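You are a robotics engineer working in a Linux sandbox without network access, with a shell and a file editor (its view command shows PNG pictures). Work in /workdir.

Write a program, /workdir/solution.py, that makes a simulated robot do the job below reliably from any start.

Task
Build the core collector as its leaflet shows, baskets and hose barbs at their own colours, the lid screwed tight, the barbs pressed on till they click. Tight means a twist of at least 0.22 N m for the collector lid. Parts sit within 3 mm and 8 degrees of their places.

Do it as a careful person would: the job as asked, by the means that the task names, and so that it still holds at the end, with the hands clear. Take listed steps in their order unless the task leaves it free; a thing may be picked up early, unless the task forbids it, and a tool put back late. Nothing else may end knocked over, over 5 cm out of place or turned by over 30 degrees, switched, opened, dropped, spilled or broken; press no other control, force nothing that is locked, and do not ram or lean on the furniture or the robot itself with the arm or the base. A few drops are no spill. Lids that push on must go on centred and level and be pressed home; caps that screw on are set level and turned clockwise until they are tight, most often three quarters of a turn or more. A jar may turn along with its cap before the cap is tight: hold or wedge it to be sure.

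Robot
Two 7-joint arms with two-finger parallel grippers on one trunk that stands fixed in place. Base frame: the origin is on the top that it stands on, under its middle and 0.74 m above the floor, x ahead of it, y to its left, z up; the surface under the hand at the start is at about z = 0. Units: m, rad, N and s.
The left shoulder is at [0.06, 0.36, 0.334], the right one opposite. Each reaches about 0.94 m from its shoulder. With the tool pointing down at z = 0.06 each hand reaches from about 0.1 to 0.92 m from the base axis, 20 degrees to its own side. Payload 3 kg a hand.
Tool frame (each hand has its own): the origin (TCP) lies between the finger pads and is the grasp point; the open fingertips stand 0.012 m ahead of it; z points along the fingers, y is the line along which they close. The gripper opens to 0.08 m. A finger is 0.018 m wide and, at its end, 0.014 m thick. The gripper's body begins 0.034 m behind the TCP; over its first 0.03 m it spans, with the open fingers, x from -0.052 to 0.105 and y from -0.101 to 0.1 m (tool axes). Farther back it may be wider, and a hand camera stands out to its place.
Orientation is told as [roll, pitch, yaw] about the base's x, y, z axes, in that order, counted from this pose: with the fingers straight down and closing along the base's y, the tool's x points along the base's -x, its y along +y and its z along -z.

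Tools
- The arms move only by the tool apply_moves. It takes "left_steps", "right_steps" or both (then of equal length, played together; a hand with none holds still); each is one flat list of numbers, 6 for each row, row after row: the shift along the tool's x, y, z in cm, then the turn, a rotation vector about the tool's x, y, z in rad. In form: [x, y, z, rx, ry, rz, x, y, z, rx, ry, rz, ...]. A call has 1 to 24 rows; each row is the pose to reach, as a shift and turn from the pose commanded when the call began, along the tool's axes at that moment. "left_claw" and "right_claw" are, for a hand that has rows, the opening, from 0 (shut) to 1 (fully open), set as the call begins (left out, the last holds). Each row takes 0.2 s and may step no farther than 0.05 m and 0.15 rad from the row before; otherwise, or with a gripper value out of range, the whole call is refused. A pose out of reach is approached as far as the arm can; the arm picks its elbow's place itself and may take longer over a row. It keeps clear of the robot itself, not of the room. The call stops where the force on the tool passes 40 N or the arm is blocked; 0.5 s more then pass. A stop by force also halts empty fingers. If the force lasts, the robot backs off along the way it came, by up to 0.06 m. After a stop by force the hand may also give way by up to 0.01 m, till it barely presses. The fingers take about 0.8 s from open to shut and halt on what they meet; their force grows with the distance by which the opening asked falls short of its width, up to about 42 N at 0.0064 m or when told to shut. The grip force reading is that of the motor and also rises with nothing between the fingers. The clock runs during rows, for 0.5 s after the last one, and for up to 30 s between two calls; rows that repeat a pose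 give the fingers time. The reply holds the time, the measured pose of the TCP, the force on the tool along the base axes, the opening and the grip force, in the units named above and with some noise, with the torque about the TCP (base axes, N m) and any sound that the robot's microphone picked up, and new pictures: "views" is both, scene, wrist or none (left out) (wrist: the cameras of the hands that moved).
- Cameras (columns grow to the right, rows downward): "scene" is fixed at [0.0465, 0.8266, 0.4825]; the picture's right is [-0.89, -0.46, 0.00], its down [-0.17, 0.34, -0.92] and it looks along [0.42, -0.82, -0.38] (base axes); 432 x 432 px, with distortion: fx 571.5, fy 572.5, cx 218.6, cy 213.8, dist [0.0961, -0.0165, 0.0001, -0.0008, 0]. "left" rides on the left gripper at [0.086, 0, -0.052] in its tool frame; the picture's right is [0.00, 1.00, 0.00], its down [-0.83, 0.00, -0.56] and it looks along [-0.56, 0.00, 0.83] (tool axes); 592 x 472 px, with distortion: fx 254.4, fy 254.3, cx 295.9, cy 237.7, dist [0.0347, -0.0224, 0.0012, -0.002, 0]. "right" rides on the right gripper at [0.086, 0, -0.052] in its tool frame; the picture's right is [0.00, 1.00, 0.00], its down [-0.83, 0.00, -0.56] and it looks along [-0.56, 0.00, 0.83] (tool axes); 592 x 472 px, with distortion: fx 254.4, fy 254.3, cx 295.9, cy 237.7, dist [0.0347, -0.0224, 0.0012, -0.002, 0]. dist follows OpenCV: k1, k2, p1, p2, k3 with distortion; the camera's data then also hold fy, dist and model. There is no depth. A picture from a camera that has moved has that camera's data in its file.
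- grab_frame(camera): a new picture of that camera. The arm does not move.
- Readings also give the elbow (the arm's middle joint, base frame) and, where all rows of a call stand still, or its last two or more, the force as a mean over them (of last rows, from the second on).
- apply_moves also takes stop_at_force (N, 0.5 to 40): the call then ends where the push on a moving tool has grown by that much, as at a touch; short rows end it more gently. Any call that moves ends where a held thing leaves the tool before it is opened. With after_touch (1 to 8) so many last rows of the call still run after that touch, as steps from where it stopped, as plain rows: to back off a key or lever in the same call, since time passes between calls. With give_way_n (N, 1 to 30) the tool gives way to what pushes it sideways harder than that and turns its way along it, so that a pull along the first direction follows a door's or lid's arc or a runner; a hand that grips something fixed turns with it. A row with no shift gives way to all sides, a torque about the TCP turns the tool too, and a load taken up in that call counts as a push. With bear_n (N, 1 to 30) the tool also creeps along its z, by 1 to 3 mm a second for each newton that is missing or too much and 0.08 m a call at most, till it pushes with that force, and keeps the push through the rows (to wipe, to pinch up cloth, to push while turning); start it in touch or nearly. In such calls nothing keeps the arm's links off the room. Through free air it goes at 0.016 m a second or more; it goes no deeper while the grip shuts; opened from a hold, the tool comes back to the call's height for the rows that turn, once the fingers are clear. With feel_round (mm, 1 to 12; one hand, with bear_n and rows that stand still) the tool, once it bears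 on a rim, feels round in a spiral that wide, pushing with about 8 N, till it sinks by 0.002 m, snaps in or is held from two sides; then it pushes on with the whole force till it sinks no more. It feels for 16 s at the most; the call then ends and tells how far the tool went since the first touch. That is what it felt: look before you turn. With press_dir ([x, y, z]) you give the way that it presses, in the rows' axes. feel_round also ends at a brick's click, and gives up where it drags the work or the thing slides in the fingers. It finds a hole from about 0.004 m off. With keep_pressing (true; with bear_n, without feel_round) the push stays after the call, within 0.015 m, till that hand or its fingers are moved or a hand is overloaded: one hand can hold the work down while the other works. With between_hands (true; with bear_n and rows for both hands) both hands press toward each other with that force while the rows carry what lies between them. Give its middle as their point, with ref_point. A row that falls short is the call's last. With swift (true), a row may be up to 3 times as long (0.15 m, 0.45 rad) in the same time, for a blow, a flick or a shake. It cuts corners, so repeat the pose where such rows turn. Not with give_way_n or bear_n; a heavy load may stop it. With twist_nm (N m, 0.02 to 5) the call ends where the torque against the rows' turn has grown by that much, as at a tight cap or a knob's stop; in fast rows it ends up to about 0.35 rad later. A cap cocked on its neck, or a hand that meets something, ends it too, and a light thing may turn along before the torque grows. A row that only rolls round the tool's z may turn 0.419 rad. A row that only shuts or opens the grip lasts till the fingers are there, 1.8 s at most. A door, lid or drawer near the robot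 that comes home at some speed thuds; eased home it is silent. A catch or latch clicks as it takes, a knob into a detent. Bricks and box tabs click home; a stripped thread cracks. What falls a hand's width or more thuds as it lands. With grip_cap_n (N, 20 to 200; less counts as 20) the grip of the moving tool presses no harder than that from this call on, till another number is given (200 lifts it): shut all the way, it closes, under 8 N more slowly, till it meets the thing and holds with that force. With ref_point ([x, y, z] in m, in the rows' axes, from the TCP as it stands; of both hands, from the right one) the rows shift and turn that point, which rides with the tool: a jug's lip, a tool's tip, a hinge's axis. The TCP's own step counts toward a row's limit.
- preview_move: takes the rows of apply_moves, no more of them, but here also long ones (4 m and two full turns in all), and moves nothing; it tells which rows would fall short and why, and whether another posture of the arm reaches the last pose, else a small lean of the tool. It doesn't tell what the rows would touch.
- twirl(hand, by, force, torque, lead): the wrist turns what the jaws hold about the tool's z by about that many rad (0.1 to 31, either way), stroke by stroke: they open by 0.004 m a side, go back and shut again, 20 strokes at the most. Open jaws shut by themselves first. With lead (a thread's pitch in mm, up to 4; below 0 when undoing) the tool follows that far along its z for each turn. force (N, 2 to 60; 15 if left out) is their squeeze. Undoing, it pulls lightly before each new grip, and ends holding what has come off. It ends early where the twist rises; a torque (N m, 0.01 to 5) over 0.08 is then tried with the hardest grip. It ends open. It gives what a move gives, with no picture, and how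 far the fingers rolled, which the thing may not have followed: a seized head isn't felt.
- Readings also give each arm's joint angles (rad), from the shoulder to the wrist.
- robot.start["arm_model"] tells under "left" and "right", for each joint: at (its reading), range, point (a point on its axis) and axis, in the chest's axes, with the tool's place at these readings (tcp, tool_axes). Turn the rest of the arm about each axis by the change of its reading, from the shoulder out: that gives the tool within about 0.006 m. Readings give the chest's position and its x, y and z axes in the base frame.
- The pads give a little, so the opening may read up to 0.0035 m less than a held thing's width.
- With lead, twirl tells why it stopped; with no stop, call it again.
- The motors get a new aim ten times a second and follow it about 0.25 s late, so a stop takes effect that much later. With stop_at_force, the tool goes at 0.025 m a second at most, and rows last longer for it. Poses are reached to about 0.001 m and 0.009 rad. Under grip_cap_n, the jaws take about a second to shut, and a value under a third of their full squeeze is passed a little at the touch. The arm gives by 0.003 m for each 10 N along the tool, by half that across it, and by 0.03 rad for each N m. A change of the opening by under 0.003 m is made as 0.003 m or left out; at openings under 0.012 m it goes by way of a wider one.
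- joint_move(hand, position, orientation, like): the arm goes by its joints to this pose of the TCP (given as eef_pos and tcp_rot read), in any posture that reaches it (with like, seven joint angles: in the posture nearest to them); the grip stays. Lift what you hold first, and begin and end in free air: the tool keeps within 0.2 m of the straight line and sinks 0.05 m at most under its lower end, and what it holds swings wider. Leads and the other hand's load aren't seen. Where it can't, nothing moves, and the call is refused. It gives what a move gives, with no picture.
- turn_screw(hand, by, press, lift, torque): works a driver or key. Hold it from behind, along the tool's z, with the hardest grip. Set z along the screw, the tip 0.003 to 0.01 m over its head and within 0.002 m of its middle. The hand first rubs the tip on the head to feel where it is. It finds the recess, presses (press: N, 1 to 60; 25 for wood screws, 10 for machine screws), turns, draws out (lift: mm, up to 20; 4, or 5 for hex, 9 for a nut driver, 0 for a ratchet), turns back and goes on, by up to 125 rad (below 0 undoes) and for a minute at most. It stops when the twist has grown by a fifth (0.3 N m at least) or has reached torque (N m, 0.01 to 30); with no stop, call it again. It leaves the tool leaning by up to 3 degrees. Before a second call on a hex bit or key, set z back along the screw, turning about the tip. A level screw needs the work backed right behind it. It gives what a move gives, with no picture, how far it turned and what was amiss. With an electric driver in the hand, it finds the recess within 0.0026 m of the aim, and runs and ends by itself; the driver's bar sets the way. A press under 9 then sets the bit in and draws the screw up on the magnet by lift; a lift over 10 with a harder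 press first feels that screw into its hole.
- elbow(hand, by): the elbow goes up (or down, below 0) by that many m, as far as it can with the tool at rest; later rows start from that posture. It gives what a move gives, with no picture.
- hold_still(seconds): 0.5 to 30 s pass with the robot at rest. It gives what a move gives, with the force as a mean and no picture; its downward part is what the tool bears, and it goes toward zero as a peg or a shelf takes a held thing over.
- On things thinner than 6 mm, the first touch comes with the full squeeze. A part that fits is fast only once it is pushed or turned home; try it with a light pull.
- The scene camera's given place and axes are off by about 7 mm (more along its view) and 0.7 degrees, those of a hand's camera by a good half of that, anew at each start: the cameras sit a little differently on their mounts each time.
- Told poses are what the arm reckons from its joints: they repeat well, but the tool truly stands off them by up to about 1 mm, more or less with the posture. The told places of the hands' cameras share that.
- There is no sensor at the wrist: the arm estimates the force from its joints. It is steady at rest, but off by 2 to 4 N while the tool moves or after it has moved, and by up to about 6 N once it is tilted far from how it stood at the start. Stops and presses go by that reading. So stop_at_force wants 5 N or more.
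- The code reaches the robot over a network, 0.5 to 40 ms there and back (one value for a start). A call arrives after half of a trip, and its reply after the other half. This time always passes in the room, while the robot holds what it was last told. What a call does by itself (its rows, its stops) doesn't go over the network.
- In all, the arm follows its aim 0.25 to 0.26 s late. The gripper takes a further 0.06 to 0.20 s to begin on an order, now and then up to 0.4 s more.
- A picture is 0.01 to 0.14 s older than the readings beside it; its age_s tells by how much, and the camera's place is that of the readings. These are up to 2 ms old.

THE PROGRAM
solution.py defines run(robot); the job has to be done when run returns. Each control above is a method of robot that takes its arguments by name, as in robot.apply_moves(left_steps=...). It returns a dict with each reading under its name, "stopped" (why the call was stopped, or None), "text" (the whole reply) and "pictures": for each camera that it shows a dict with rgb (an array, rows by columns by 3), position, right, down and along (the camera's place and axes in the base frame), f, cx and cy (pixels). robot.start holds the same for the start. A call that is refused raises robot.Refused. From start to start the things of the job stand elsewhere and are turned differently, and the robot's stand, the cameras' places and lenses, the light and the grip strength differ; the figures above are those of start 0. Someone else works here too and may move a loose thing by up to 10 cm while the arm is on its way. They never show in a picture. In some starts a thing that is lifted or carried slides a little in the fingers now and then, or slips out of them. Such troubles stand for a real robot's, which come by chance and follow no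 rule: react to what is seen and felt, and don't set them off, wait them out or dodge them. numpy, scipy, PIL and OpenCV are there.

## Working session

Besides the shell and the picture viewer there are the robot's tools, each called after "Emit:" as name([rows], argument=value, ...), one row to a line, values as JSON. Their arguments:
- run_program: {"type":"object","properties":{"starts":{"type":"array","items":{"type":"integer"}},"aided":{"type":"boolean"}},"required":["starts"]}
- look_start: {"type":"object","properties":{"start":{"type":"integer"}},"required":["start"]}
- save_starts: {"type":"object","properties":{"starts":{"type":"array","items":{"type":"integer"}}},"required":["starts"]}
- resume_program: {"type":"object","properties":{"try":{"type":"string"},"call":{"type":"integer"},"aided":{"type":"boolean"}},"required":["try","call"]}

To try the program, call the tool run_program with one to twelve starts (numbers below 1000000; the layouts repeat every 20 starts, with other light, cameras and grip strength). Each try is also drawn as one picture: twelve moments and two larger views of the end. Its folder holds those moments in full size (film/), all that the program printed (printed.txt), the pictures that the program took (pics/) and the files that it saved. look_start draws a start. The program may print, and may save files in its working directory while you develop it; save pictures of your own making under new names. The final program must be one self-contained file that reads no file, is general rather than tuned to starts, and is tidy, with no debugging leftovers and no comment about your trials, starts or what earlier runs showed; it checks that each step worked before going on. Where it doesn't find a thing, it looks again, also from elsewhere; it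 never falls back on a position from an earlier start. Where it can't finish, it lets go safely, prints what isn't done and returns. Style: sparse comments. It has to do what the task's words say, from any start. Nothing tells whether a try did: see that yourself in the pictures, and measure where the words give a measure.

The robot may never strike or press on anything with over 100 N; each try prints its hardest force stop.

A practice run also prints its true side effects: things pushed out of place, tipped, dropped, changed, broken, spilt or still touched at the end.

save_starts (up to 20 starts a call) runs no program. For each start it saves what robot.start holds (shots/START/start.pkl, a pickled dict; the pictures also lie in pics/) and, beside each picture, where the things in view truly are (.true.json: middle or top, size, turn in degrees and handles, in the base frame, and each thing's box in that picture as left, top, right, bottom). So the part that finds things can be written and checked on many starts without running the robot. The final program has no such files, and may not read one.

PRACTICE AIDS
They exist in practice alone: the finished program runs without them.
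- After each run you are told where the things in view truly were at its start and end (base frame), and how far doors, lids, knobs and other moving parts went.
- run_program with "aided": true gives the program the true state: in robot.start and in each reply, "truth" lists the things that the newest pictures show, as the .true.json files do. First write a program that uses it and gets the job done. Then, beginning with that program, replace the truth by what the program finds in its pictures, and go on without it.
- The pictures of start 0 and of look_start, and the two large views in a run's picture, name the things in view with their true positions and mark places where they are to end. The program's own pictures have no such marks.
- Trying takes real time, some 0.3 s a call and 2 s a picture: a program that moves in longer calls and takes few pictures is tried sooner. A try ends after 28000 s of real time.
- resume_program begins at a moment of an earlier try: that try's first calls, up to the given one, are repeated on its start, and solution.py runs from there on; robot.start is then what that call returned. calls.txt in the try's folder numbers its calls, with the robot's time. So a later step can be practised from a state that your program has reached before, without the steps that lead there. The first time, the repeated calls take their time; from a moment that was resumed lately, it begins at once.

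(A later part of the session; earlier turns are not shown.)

Emit:
run_program(starts=[0], aided=true)

```text
start 0: the program ran to its end; ended at 134 s after 116 calls; force stops 5, the hardest at 95 N; side effects: none; picture: runs/003_start0/film.png
truly, at the start (base frame, m): sieve disc middle [0.255, 0.175, 0.019], turned 149.0 degrees; basket carousel middle [0.42, 0.304, 0.018], turned -71.0 degrees; red core basket middle [0.39, -0.02, 0.031], turned -90.0 degrees; orange core basket middle [0.43, 0.125, 0.031], turned -114.0 degrees; yellow core basket middle [0.347, -0.115, 0.031], turned -74.0 degrees; green core basket middle [0.39, 0.06, 0.031], turned -90.0 degrees; blue core basket middle [0.39, -0.06, 0.031], turned -90.0 degrees; purple core basket middle [0.39, 0.02, 0.031], turned -90.0 degrees; seal ring middle [0.265, -0.205, 0.012], turned -90.0 degrees; collector lid middle [0.434, -0.242, 0.035], turned -94.0 degrees; vacuum hose barb middle [0.455, 0.057, 0.017], turned 159.0 degrees; probe hose barb middle [0.466, -0.05, 0.017], turned -19.0 degrees; core collector leaflet middle [0.62, 0.0, 0.133], turned -90.0 degrees; yellow sorting bin middle [0.6, 0.395, 0.028], turned -90.0 degrees; grey sorting bin middle [0.6, -0.395, 0.028], turned -90.0 degrees; core collector board middle [0.345, 0.0, 0.009], turned -90.0 degrees
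truly, at the end (base frame, m): sieve disc middle [0.255, 0.175, 0.019], turned 149.0 degrees; basket carousel middle [0.396, 0.296, 0.019], turned -60.0 degrees; red core basket middle [0.39, -0.02, 0.031], turned -90.0 degrees; orange core basket middle [0.43, 0.125, 0.031], turned -114.0 degrees; yellow core basket middle [0.347, -0.115, 0.031], turned -74.0 degrees; green core basket middle [0.39, 0.06, 0.031], turned -90.0 degrees; blue core basket middle [0.39, -0.06, 0.031], turned -90.0 degrees; purple core basket middle [0.39, 0.02, 0.031], turned -90.0 degrees; seal ring middle [0.265, -0.205, 0.012], turned -90.0 degrees; collector lid middle [0.434, -0.242, 0.035], turned -94.0 degrees; vacuum hose barb middle [0.454, 0.055, 0.016], turned -113.0 degrees; probe hose barb middle [0.465, -0.052, 0.016], turned -108.0 degrees; grey sorting bin middle [0.6, -0.395, 0.028], turned -90.0 degrees; teal sorting bin middle [0.6, -0.55, 0.028], turned -90.0 degrees; core collector board middle [0.345, 0.0, 0.009], turned -90.0 degrees; blue sorting bin middle [0.607, 0.571, 0.028], turned -98.0 degrees
p_rot: [0.014, 0.033, -1.58]
left_ft_force: [0.6, -0.6, 0.0]
left_moment: [0.07, 0.04, 0.07]
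left_width: 0.0801
left_grasp_force: 0.1
left_joint angles: [0.222, 0.037, 0.841, 2.604, -0.112, 0.538, -0.422]
left_elbow: [0.111, 0.285, 0.6479]
right_eef_pos: [0.3357, -0.3662, 0.0905]
right_tcp_rot: [-0.105, -0.14, 0.676]
right_ft_force: [-0.6, 1.4, 2.0]
right_moment: [-0.12, 0.0, 0.15]
right_width: 0.0801
right_grasp_force: 0.0
right_joint angles: [-0.433, -0.044, 0.04, 3.044, -1.333, -0.075, 0.278]
right_elbow: [0.1229, -0.3861, 0.6529]
left joints allow a turn about the tool's z of: [3.84, -2.443]
chest position: [-0.0, 0.0001, 0.3341]
chest axes: [[1.0, 0.0, 0.0], [0.0, 1.0, 0.0], [0.0, 0.0, 1.0]]
stops so far: 5, the hardest at 95 N {'stopped': None, 't': 118.0, 'left_eef_pos': [0.2698, -0.0195, 0.1447], 'left_tcp_rot': [0.014, 0.033, -1.58], 'left_ft_force': [0.6, -0.6, 0.0], 'left_moment': [0.07, 0.04, 0.07], 'left_width': 0.0801, 'left_grasp_force': 0.1, 'left_joint angles': [0.222, 0.037, 0.841, 2.604, -0.112, 0.538, -0.422], 'left_elbow': [0.111, 0.285, 0.6479], 'right_eef_pos': [0.3357, -0.3662, 0.0905], 'right_tcp_rot': [-0.105, -0.14, 0.676], 'right_ft_force': [-0.6, 1.4, 2.0], 'right_moment': [-0.12, 0.0, 0.15], 'right_width': 0.0801, 'right_grasp_force': 0.0, 'right_joint angles': [-0.433, -0.044, 0.04, 3.044, -1.333, -0.075, 0.278], 'right_elbow': [0.1229, -0.3861, 0.6529], "left joints allow a turn about the tool's z of": [3.84, -2.443], 'chest position': [-0.0, 0.0001, 0.3341], 'chest axes': [[1.0, 0.0, 0.0], [0.0, 1.0, 0.0], [0.0, 0.0, 1.0]], 'stops so far': '5, the hardest at 95 N'}
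46 cup [ 0.2698 -0.0195  0.1447] [-0.0002  0.0005  0.0047] [ 0.014  0.033 -1.58 ] [ 0.222  0.037  0.841  2.604 -0.112  0.538 -0.422] [ 0.6 -0.6  0. ]
47 fing [0.305  0.7501 0.1516] [0.005  0.0001 0.0316] [ 0.007 -0.037  0.995] [-0.983  0.056 -0.026  2.557 -0.01   0.492 -0.005] [-0.1  0.4 -1. ]
48 fing [0.305  0.7501 0.1516] [0.005  0.0001 0.0316] [ 0.007 -0.037  0.995] [-0.983  0.056 -0.026  2.557 -0.01   0.49  -0.005] [-0.1  0.5 -1. ]
49 fing [0.305  0.7501 0.1516] [0.005  0.0001 0.0316] [ 0.007 -0.037  0.995] [-0.983  0.056 -0.026  2.557 -0.01   0.49  -0.005] [-0.1  0.4 -1.1]
50 fing [0.305  0.7501 0.1516] [0.005  0.0001 0.0316] [ 0.007 -0.037  0.995] [-0.983  0.056 -0.026  2.557 -0.01   0.49  -0.005] [-0.1  0.4 -1. ]
51 fing [0.305  0.7501 0.1515] [0.005  0.0001 0.0315] [ 0.007 -0.037  0.995] [-0.983  0.056 -0.026  2.557 -0.01   0.49  -0.005] [-0.1  0.4 -1. ]
```

```bash
cd /workdir; grep -E "^[0-9]+ [a-z]+ \[|stopped|short|STOP" runs/003_start0/printed.txt | cut -c1-330
```

```text
0 ov [ 0.3194 -0.0997  0.2998] [-0.0006  0.0003 -0.0002] [ 0.    -0.002 -0.002] [ 0.412 -0.559  0.367  2.672  0.225  1.009  0.606] [ 0.8 -0.2  0.2]
1 ov [0.3194 0.0995 0.3003] [-0.0006 -0.0005  0.0003] [ 0.     0.    -0.002] [ 0.408 -0.031  0.646  2.185  0.023  0.983  1.042] [-0.6 -0.1  0. ]
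2 cup [ 0.29   -0.0004  0.1402] [-0.     -0.0004  0.0002] [ 0.002 -0.002  0.   ] [ 0.386  0.017  0.614  2.644 -0.023  0.482  1.018] [ 0.1 -0.2  1.2]
3 cup [0.2837 0.014  0.1397] [-0.0002 -0.0003 -0.0003] [0.    0.    0.801] [ 0.38   0.047  0.642  2.613 -0.061  0.492  0.276] [ 0.9 -0.4  0.7]
4 cup [0.2693 0.019  0.1403] [-0.0001 -0.001   0.0003] [-0.002  0.002  1.602] [ 0.37   0.038  0.689  2.621 -0.056  0.49  -0.496] [ 0.7 -0.6 -0.3]
5 cup [0.2553 0.0128 0.1397] [ 0.     -0.0007 -0.0003] [-2.0e-03  2.0e-03  2.4e+00] [ 3.680e-01  2.000e-03  7.190e-01  2.663e+00 -7.000e-03  4.760e-01
6 cup [0.2499 0.0004 0.1402] [-0.0001 -0.0004  0.0002] [-5.0e-03  2.0e-03  3.1e+00] [ 0.396 -0.044  0.702  2.709  0.063  0.463 -2.059] [0.5 0.4 0.3]
7 cup [0.2701 0.0597 0.0896] [ 0.0001 -0.0003 -0.0004] [-3.000e-03 -1.000e-03  1.571e+00] [ 0.644  0.278  0.419  2.492 -0.291  0.407 -0.253] [-0.1 -0.3  0. ]
8 cup [ 0.2698 -0.0005  0.0901] [-0.0002 -0.0005  0.0001] [-3.000e-03 -1.000e-03  1.571e+00] [ 0.552  0.164  0.445  2.669 -0.227  0.33  -0.365] [-0.1  1.9  0.2]
9 cup [ 3.404e-01 -1.000e-04  9.000e-02] [ 0.0004 -0.0001  0.    ] [0.    0.003 0.002] [ 0.728  0.227  0.164  2.539 -0.091  0.38   0.97 ] [-0.7 -0.4 -0.3]
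10 cupside [ 0.2703 -0.1304  0.1401] [ 0.0004 -0.0004  0.0001] [-1.000e-03  2.000e-03  1.573e+00] [ 0.787 -0.298  0.054  3.002  0.033  0.438 -0.763] [ 0.8  1.  -0.4]
11 cupside [ 0.2704 -0.1157  0.0349] [ 0.0005 -0.0007 -0.0001] [0.    0.004 1.571] [ 8.260e-01  2.160e-01 -2.000e-03  2.913e+00 -1.380e-01  1.400e-02
12 cupside [ 0.2704 -0.0999  0.0501] [0.0005 0.0001 0.0001] [ 0.002 -0.501  1.569] [-0.003  0.468  0.475  2.988 -0.508 -0.532 -0.691] [0.6 0.6 1.1]
right hand out of reach, approached as far as the arm can: row 9 (row 9: joint 6, 7 at its end (1 is at the shoulder); short by 0.01 m and 0.07 rad)
chest axes: [[1.0, 0.0, 0.0], [0.0, 1.0, 0.0], [0.0, 0.0, 1.0]] {'stopped': None, 't': 37.0, 'left_eef_pos': [0.4208, 0.4999, 0.2998], 'left_tcp_rot': [-0.002, 0.0, 0.003], 'left_ft_force': [-0.8, 0.0, 0.4], 'left_moment': [-0.05, -0.05, 0.03], 'left_width': 0.0801, 'left_grasp_force': 0.1, 'left_joint angles': [-0.099, -0.471, 
13 lid [ 0.4034 -0.1939  0.1387] [-0.0706  0.0481 -0.0013] [ 0.096 -0.176  0.525] [ 1.189  0.339 -1.009  2.417 -2.262 -0.571  2.073] [-1.   0.1  1.5]
chest axes: [[1.0, 0.0, 0.0], [0.0, 1.0, 0.0], [0.0, 0.0, 1.0]] {'stopped': None, 't': 38.2, 'left_eef_pos': [0.4211, 0.4995, 0.2999], 'left_tcp_rot': [-0.002, 0.0, 0.002], 'left_ft_force': [-0.7, 0.1, 0.5], 'left_moment': [-0.06, -0.03, 0.05], 'left_width': 0.0801, 'left_grasp_force': 0.0, 'left_joint angles': [-0.098, -0.471, 
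14 lid [ 0.3741 -0.2048  0.0825] [-0.0599  0.0372 -0.0075] [ 0.095 -0.178  0.527] [ 0.906  0.332 -0.756  2.602 -1.939 -0.4    1.653] [ 0.2  2.4 -0.8]
chest axes: [[1.0, 0.0, 0.0], [0.0, 1.0, 0.0], [0.0, 0.0, 1.0]] {'stopped': None, 't': 41.5, 'left_eef_pos': [0.4209, 0.4998, 0.2998], 'left_tcp_rot': [-0.002, 0.0, 0.003], 'left_ft_force': [-0.6, 0.6, 0.0], 'left_moment': [-0.08, -0.02, 0.06], 'left_width': 0.0801, 'left_grasp_force': 0.1, 'left_joint angles': [-0.099, -0.471, 
15 lid [ 0.3378 -0.1456  0.0885] [-0.0963  0.0264 -0.0015] [-0.176 -0.094  2.115] [ 0.843  0.258 -0.433  2.536 -2.307 -0.298  0.672] [ 1.6  0.2 -0.6]
chest axes: [[1.0, -0.0001, 0.0], [0.0001, 1.0, 0.0], [0.0, 0.0, 1.0]] {'stopped': None, 't': 42.7, 'left_eef_pos': [0.4211, 0.4995, 0.2998], 'left_tcp_rot': [-0.002, 0.0, 0.002], 'left_ft_force': [-0.4, 0.6, 0.0], 'left_moment': [-0.08, -0.01, 0.04], 'left_width': 0.0801, 'left_grasp_force': 0.0, 'left_joint angles': [-0.099, -
16 lid [ 0.3737 -0.2055  0.0826] [-0.0603  0.0365 -0.0074] [-0.175 -0.096  2.113] [ 0.55   0.283 -0.368  2.534 -2.248 -0.321  0.386] [-0.1 -0.5 -0.6]
chest axes: [[1.0, 0.0, 0.0], [0.0, 1.0, 0.0], [0.0, 0.0, 1.0]] {'stopped': None, 't': 44.1, 'left_eef_pos': [0.4211, 0.4996, 0.2998], 'left_tcp_rot': [-0.002, 0.0, 0.002], 'left_ft_force': [-0.4, 0.5, -0.1], 'left_moment': [-0.07, -0.02, 0.05], 'left_width': 0.0801, 'left_grasp_force': 0.0, 'left_joint angles': [-0.099, -0.471,
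17 lid [ 0.4256 -0.2909  0.0726] [-0.0083  0.0511 -0.0174] [-0.176 -0.094  2.115] [ 0.288  0.389 -0.377  2.423 -2.236 -0.407  0.129] [0.3 0.8 0.4]
stopped in row 3 (right hand): the force on the tool passed its limit at 93 N (the readings are from after the stop); the commanded pose is now the measured one {'stopped': 'stopped in row 3 (right hand): the force on the tool passed its limit at 93 N (the readings are from after the stop); the commanded pose is now the measured
18 lid [ 0.4282 -0.2853  0.0481] [0. 0. 0.] [-0.176 -0.094  2.114] [ 0.188  0.443 -0.276  2.424 -2.133 -0.349  0.014] [ 0.8 -0.7  2.4]
right hand out of reach, approached as far as the arm can: row 9 (row 9: joint 6, 7 at its end (1 is at the shoulder); short by 0.008 m and 0.07 rad)
stops so far: 1, the hardest at 93 N {'stopped': None, 't': 48.7, 'left_eef_pos': [0.4209, 0.4998, 0.2998], 'left_tcp_rot': [-0.002, 0.0, 0.003], 'left_ft_force': [0.0, -0.9, -1.0], 'left_moment': [0.12, 0.04, 0.06], 'left_width': 0.0801, 'left_grasp_force': 0.0, 'left_joint angles': [-0.099, -0.471, -0.264, 2.62, -0.141, 0.984,
19 barb [ 0.4467 -0.1685  0.1278] [-0.0193 -0.1185  0.0078] [-0.065 -0.105  1.058] [ 0.93   0.431 -0.604  2.135 -2.66  -0.572  2.075] [-0.2  1.3  0.9]
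stops so far: 1, the hardest at 93 N {'stopped': None, 't': 49.9, 'left_eef_pos': [0.4208, 0.5, 0.2998], 'left_tcp_rot': [-0.002, 0.0, 0.003], 'left_ft_force': [0.3, -0.7, -1.0], 'left_moment': [0.1, 0.07, 0.09], 'left_width': 0.0801, 'left_grasp_force': 0.1, 'left_joint angles': [-0.099, -0.471, -0.264, 2.62, -0.141, 0.984, -0.
20 barb [ 0.4611 -0.1485  0.0856] [-0.0249 -0.0985  0.0106] [-0.065 -0.105  1.059] [ 0.941  0.581 -0.621  2.072 -2.466 -0.553  1.932] [-0.2 -0.5 -0.2]
stops so far: 1, the hardest at 93 N {'stopped': None, 't': 53.2, 'left_eef_pos': [0.421, 0.4997, 0.2998], 'left_tcp_rot': [-0.002, 0.0, 0.003], 'left_ft_force': [0.2, -0.7, -0.9], 'left_moment': [0.09, 0.05, 0.08], 'left_width': 0.0801, 'left_grasp_force': 0.0, 'left_joint angles': [-0.099, -0.471, -0.264, 2.62, -0.141, 0.984, 
21 barb [ 0.4258 -0.1508  0.0817] [-0.0402 -0.1308  0.0067] [-0.107  0.061  2.62 ] [ 0.864  0.482 -0.466  2.175 -2.628 -0.457  0.52 ] [ 0.  -0.5 -0.1]
stops so far: 1, the hardest at 93 N {'stopped': None, 't': 56.6, 'left_eef_pos': [0.4209, 0.4998, 0.2998], 'left_tcp_rot': [-0.002, 0.0, 0.003], 'left_ft_force': [0.2, -0.7, -0.8], 'left_moment': [0.1, 0.04, 0.08], 'left_width': 0.0801, 'left_grasp_force': 0.1, 'left_joint angles': [-0.099, -0.471, -0.264, 2.62, -0.141, 0.984, 
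22 barb [ 0.3482 -0.1252  0.1198] [-0.1068 -0.1822 -0.0002] [-0.061 -0.112  1.053] [ 1.585  0.433 -1.094  2.414 -2.32  -0.534  1.927] [-0.1 -0.1  0.7]
stops so far: 1, the hardest at 93 N {'stopped': None, 't': 57.8, 'left_eef_pos': [0.4209, 0.4998, 0.2998], 'left_tcp_rot': [-0.002, 0.0, 0.003], 'left_ft_force': [-0.4, -0.4, -0.3], 'left_moment': [0.07, -0.02, 0.05], 'left_width': 0.0801, 'left_grasp_force': 0.0, 'left_joint angles': [-0.099, -0.471, -0.264, 2.62, -0.141, 0.98
23 barb [ 0.3625 -0.1054  0.0774] [-0.1125 -0.1624  0.0024] [-0.061 -0.107  1.055] [ 1.41   0.55  -0.906  2.351 -2.155 -0.503  1.805] [-1.6 -1.1  0.8]
stops so far: 1, the hardest at 93 N {'stopped': None, 't': 61.2, 'left_eef_pos': [0.4209, 0.4997, 0.2998], 'left_tcp_rot': [-0.002, 0.0, 0.003], 'left_ft_force': [-0.4, -0.4, -0.3], 'left_moment': [0.08, -0.03, 0.06], 'left_width': 0.0801, 'left_grasp_force': 0.0, 'left_joint angles': [-0.099, -0.471, -0.264, 2.62, -0.141, 0.98
24 barb [ 0.3275 -0.1067  0.0739] [-0.1275 -0.1937 -0.0011] [-0.108  0.065  2.618] [ 1.19   0.396 -0.543  2.37  -2.601 -0.349  0.712] [ 0.  -0.3  0.6]
right hand out of reach, approached as far as the arm can: row 10 (row 10: the arm would meet the robot's body; short by 0.017 m and 0.122 rad)
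stops so far: 1, the hardest at 93 N {'stopped': None, 't': 64.7, 'left_eef_pos': [0.421, 0.4996, 0.2998], 'left_tcp_rot': [-0.002, 0.0, 0.002], 'left_ft_force': [0.0, -0.4, -0.5], 'left_moment': [0.06, -0.01, 0.08], 'left_width': 0.0801, 'left_grasp_force': 0.0, 'left_joint angles': [-0.099, -0.471, -0.264, 2.62, -0.141, 0.984,
25 sieve [ 0.1996 -0.2003  0.1194] [-0.0554 -0.3753 -0.0206] [-0.104 -0.07   1.539] [ 2.833  0.272 -2.211  2.923 -2.44  -0.328  1.562] [-0.7  1.6 -0.3]
stops so far: 1, the hardest at 93 N {'stopped': None, 't': 66.6, 'left_eef_pos': [0.421, 0.4995, 0.2999], 'left_tcp_rot': [-0.002, 0.0, 0.003], 'left_ft_force': [0.1, -0.2, 0.4], 'left_moment': [0.04, 0.02, 0.1], 'left_width': 0.0801, 'left_grasp_force': 0.1, 'left_joint angles': [-0.099, -0.471, -0.264, 2.62, -0.14, 0.984, -0.
26 sieve [ 0.21   -0.1365  0.0543] [-0.105  -0.3115 -0.0157] [-0.106 -0.07   1.539] [ 1.253  0.192 -0.527  2.813 -2.058 -0.08   1.267] [-0.4 -0.9  0.9]
stops so far: 1, the hardest at 93 N {'stopped': None, 't': 67.9, 'left_eef_pos': [0.421, 0.4997, 0.2998], 'left_tcp_rot': [-0.002, 0.0, 0.003], 'left_ft_force': [0.1, -0.2, 0.3], 'left_moment': [0.05, 0.02, 0.12], 'left_width': 0.0801, 'left_grasp_force': 0.1, 'left_joint angles': [-0.099, -0.471, -0.264, 2.62, -0.141, 0.984, -
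27 sieve [ 0.2098 -0.1942  0.0303] [-0.0452 -0.3692 -0.0197] [-0.106 -0.07   1.541] [ 0.529  0.237  0.096  2.827 -2.581  0.058  1.665] [ 0.6 -0.2  0.5]
28 fing [ 0.3473 -0.2113  0.052 ] [0. 0. 0.] [-0.084 -0.094  1.285] [ 0.489  0.22  -0.293  2.845 -1.274 -0.112  0.204] [-0.1 -0.8  2.4]
29 fing [ 0.3338 -0.3609  0.0699] [ 0.0338  0.3891 -0.0501] [-0.044 -0.098  0.651] [-0.417  0.047  0.068  3.028 -1.164 -0.059  0.168] [0.4 0.1 1.1]
30 fing [ 0.3338 -0.3606  0.07  ] [ 0.0338  0.3894 -0.05  ] [-0.044 -0.098  0.653] [-0.414  0.047  0.066  3.03  -1.162 -0.059  0.168] [0.3 0.1 0.9]
31 fing [ 0.3338 -0.3606  0.07  ] [ 0.0338  0.3894 -0.05  ] [-0.044 -0.098  0.653] [-0.414  0.047  0.066  3.03  -1.162 -0.059  0.168] [0.3 0.2 1. ]
32 fing [ 0.3338 -0.3606  0.07  ] [ 0.0338  0.3894 -0.05  ] [-0.044 -0.098  0.653] [-0.414  0.047  0.066  3.028 -1.162 -0.059  0.168] [0.3 0.1 0.9]
33 car [0.4205 0.3036 0.2002] [ 0.0005 -0.0004  0.0002] [-0.002  0.     0.003] [ 0.126 -0.328  0.031  2.81   0.019  0.661  0.145] [-0.4 -0.2  0.1]
34 car [0.4604 0.3038 0.1202] [ 0.0004 -0.0002  0.0002] [0.    0.002 0.003] [0.112 0.023 0.028 2.716 0.    0.405 0.143] [ 0.9 -0.5  0.2]
stopped in row 3 (left hand): the force on the tool passed its limit at 95 N (the readings are from after the stop); the commanded pose is now the measured one {'stopped': 'stopped in row 3 (left hand): the force on the tool passed its limit at 95 N (the readings are from after the stop); the commanded pose is now the measured o
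35 car [0.5015 0.3043 0.067 ] [0. 0. 0.] [0.004 0.007 0.005] [ 0.11   0.272  0.014  2.564 -0.019  0.312  0.147] [0.1 0.  1.5]
stops so far: 3, the hardest at 95 N {'stopped': None, 't': 88.3, 'left_eef_pos': [0.4222, 0.3043, 0.0654], 'left_tcp_rot': [0.012, -0.01, 0.002], 'left_ft_force': [0.9, 0.0, 15.0], 'left_moment': [0.75, -0.02, 0.11], 'left_width': 0.0801, 'left_grasp_force': 0.0, 'left_joint angles': [0.161, 0.145, -0.016, 2.817, -0.066, 0.173,
36 car [0.4222 0.3043 0.0654] [0.0022 0.0003 0.0054] [ 0.012 -0.01   0.002] [ 0.161  0.145 -0.016  2.817 -0.066  0.173  0.213] [ 0.9  0.  15. ]
stops so far: 3, the hardest at 95 N {'stopped': None, 't': 91.7, 'left_eef_pos': [0.4208, 0.3057, 0.066], 'left_tcp_rot': [0.024, -0.002, -1.56], 'left_ft_force': [-4.1, 5.8, 14.8], 'left_moment': [0.07, -0.76, 0.41], 'left_width': 0.0797, 'left_grasp_force': 0.0, 'left_joint angles': [-0.225, 0.152, 0.3, 2.824, -0.297, 0.155, 
37 car [0.4208 0.3057 0.066 ] [0.0008 0.0017 0.006 ] [ 0.024 -0.002 -1.56 ] [-0.225  0.152  0.3    2.824 -0.297  0.155 -1.196] [-4.1  5.8 14.8]
38 car [0.42   0.2187 0.0595] [-0.0001 -0.0003 -0.0005] [ 0.002 -0.002 -1.571] [-0.028  0.216  0.323  2.738 -0.328  0.206 -0.96 ] [-1.  -0.2  0.7]
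39 car [0.4193 0.3738 0.0591] [-0.0006 -0.0002 -0.0009] [ 0.002 -0.003 -1.572] [-0.396  0.171  0.284  2.822 -0.276  0.161 -1.415] [-0.7 -0.8  0.2]
40 car [0.4346 0.3411 0.1001] [ 0.0001 -0.0002  0.0001] [0.    0.003 1.199] [-0.003  0.028  0.052  2.803  0.003  0.311  1.244] [-0.2 -0.2 -0.1]
41 ring [ 0.2643 -0.2047  0.2004] [-0.0007  0.0003  0.0004] [-0.002  0.    -0.002] [ 0.665  0.372  0.59   2.004 -0.274  0.841  1.405] [-0.1  0.1 -0.1]
stopped in row 3 (right hand): the force on the tool passed its limit at 76 N (the readings are from after the stop) (hand on the other arm); the commanded pose is now the measured one {'stopped': 'stopped in row 3 (right hand): the force on the tool passed its limit at 76 N (the readings are from after the stop) (hand on the ot
42 ring [ 0.2841 -0.2056  0.1554] [0. 0. 0.] [-0.007  0.    -0.002] [ 0.681  0.469  0.536  1.991 -0.339  0.763  1.414] [-0.5  1.1  0.8]
stopped in row 5 (left hand): the force on the tool passed its limit at 49 N (the readings are from after the stop) (hand on the other arm); the commanded pose is now the measured one {'stopped': 'stopped in row 5 (left hand): the force on the tool passed its limit at 49 N (the readings are from after the stop) (hand on the othe
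43 ring [ 0.2968 -0.219   0.1637] [0. 0. 0.] [-0.136 -0.019 -0.346] [ 0.564  0.49   0.627  2.009 -0.333  0.641  1.031] [2.9 1.2 1.2]
44 ring [ 0.2637 -0.1425  0.0804] [-0.0013  0.0025  0.0004] [ 0.012  0.035 -1.578] [ 0.45   0.565  0.709  2.185 -0.672  0.648  0.075] [-0.7  0.1 -0.7]
stops so far: 5, the hardest at 95 N {'stopped': None, 't': 114.7, 'left_eef_pos': [0.2897, 0.0002, 0.1456], 'left_tcp_rot': [0.037, -0.014, -0.007], 'left_ft_force': [-1.2, 0.1, -0.3], 'left_moment': [-0.07, -0.07, 0.02], 'left_width': 0.0801, 'left_grasp_force': 0.0, 'left_joint angles': [0.202, 0.009, 0.803, 2.625, -0.073, 0.
45 cup [2.897e-01 2.000e-04 1.456e-01] [-0.0003  0.0002  0.0056] [ 0.037 -0.014 -0.007] [ 0.202  0.009  0.803  2.625 -0.073  0.536  1.063] [-1.2  0.1 -0.3]
stops so far: 5, the hardest at 95 N {'stopped': None, 't': 118.0, 'left_eef_pos': [0.2698, -0.0195, 0.1447], 'left_tcp_rot': [0.014, 0.033, -1.58], 'left_ft_force': [0.6, -0.6, 0.0], 'left_moment': [0.07, 0.04, 0.07], 'left_width': 0.0801, 'left_grasp_force': 0.1, 'left_joint angles': [0.222, 0.037, 0.841, 2.604, -0.112, 0.538,
46 cup [ 0.2698 -0.0195  0.1447] [-0.0002  0.0005  0.0047] [ 0.014  0.033 -1.58 ] [ 0.222  0.037  0.841  2.604 -0.112  0.538 -0.422] [ 0.6 -0.6  0. ]
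47 fing [0.305  0.7501 0.1516] [0.005  0.0001 0.0316] [ 0.007 -0.037  0.995] [-0.983  0.056 -0.026  2.557 -0.01   0.492 -0.005] [-0.1  0.4 -1. ]
48 fing [0.305  0.7501 0.1516] [0.005  0.0001 0.0316] [ 0.007 -0.037  0.995] [-0.983  0.056 -0.026  2.557 -0.01   0.49  -0.005] [-0.1  0.5 -1. ]
49 fing [0.305  0.7501 0.1516] [0.005  0.0001 0.0316] [ 0.007 -0.037  0.995] [-0.983  0.056 -0.026  2.557 -0.01   0.49  -0.005] [-0.1  0.4 -1.1]
50 fing [0.305  0.7501 0.1516] [0.005  0.0001 0.0316] [ 0.007 -0.037  0.995] [-0.983  0.056 -0.026  2.557 -0.01   0.49  -0.005] [-0.1  0.4 -1. ]
51 fing [0.305  0.7501 0.1515] [0.005  0.0001 0.0315] [ 0.007 -0.037  0.995] [-0.983  0.056 -0.026  2.557 -0.01   0.49  -0.005] [-0.1  0.4 -1. ]
```

View /workdir/runs/003_start0/film.png

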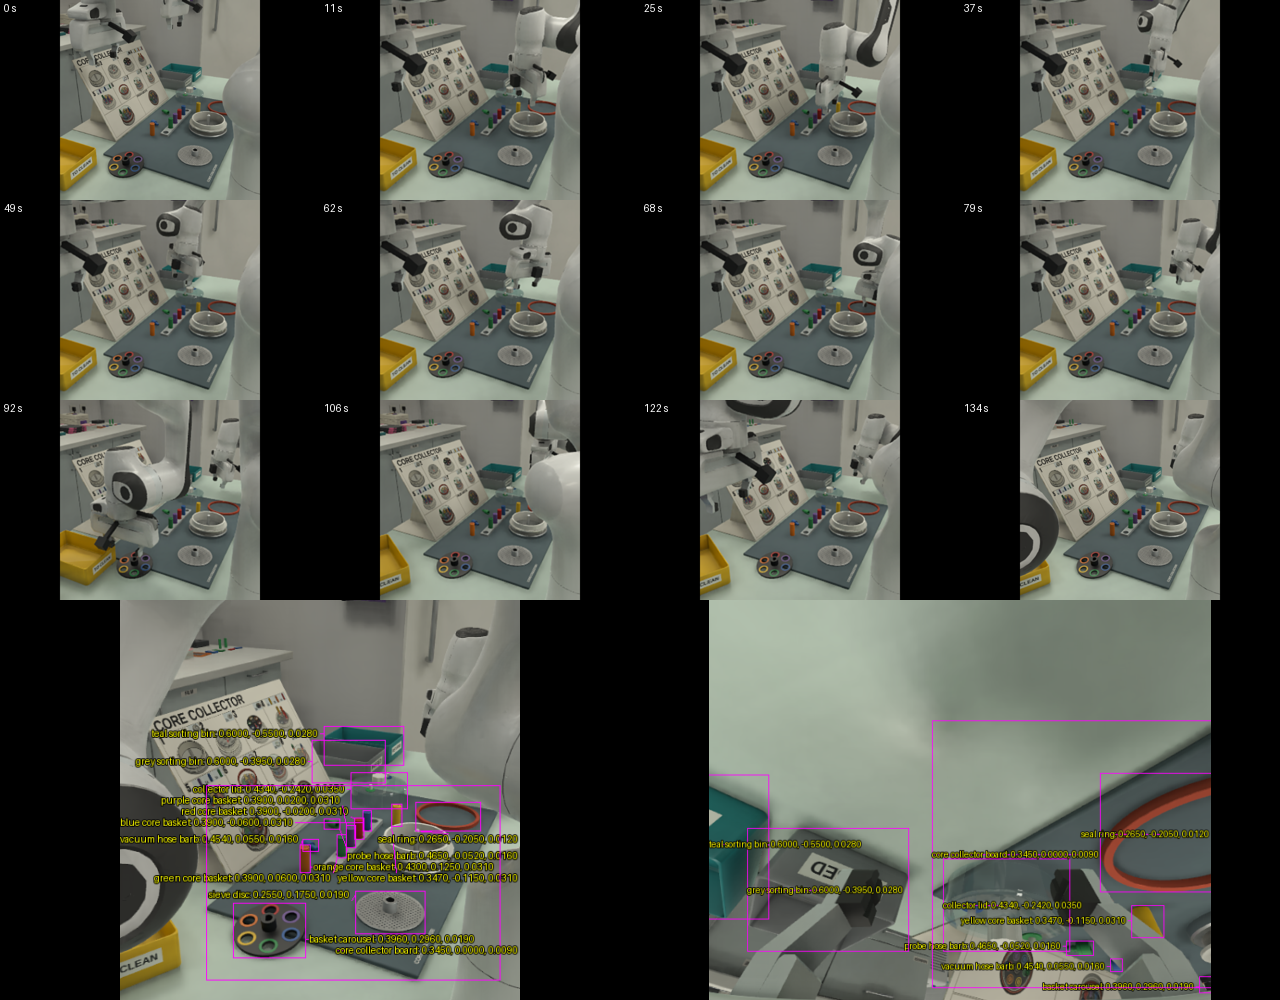

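```bash
cd /workdir; cat > dev/vw.py <<'EOF'
import pickle, cv2, numpy as np, sys
def load(run): return pickle.load(open(f'/workdir/runs/{run}/shots.pkl','rb'))
def bgr(pic): return cv2.cvtColor(pic['rgb'],cv2.COLOR_RGB2BGR)
def sheet(ims,cols,path,scale=1.0,rot=False,labels=None):
    out=[]
    H=max(i.shape[0] for i in ims); W=max(i.shape[1] for i in ims)
    for k,im in enumerate(ims):
        if rot: im=cv2.rotate(im,cv2.ROTATE_180)
        c=np.zeros((H,W,3),np.uint8); c[:im.shape[0],:im.shape[1]]=im if im.ndim==3 else im[...,None]
        c=cv2.resize(c,None,fx=scale,fy=scale,interpolation=cv2.INTER_CUBIC if scale>=1 else cv2.INTER_AREA)
        if labels is not None: cv2.putText(c,str(labels[k]),(4,16),0,0.5,(0,255,255),1)
        out.append(c)
    while len(out)%cols: out.append(np.zeros_like(out[0]))
    cv2.imwrite(path,np.vstack([np.hstack(out[i:i+cols]) for i in range(0,len(out),cols)]))
EOF
python3 -c "
import sys; sys.path.insert(0,'dev')
from vw import *
s=load('003_start0')
ids=[4,6,7,11,12,14,15,17,20]
sheet([bgr(s[i][2]) for i in ids],3,'v/a.png',1.1,True,ids)
ids=[34,35,36,38,39,40]
sheet([bgr(s[i][2]) for i in ids],3,'v/b.png',1.1,True,ids)
"
```

```text
(no output)
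```

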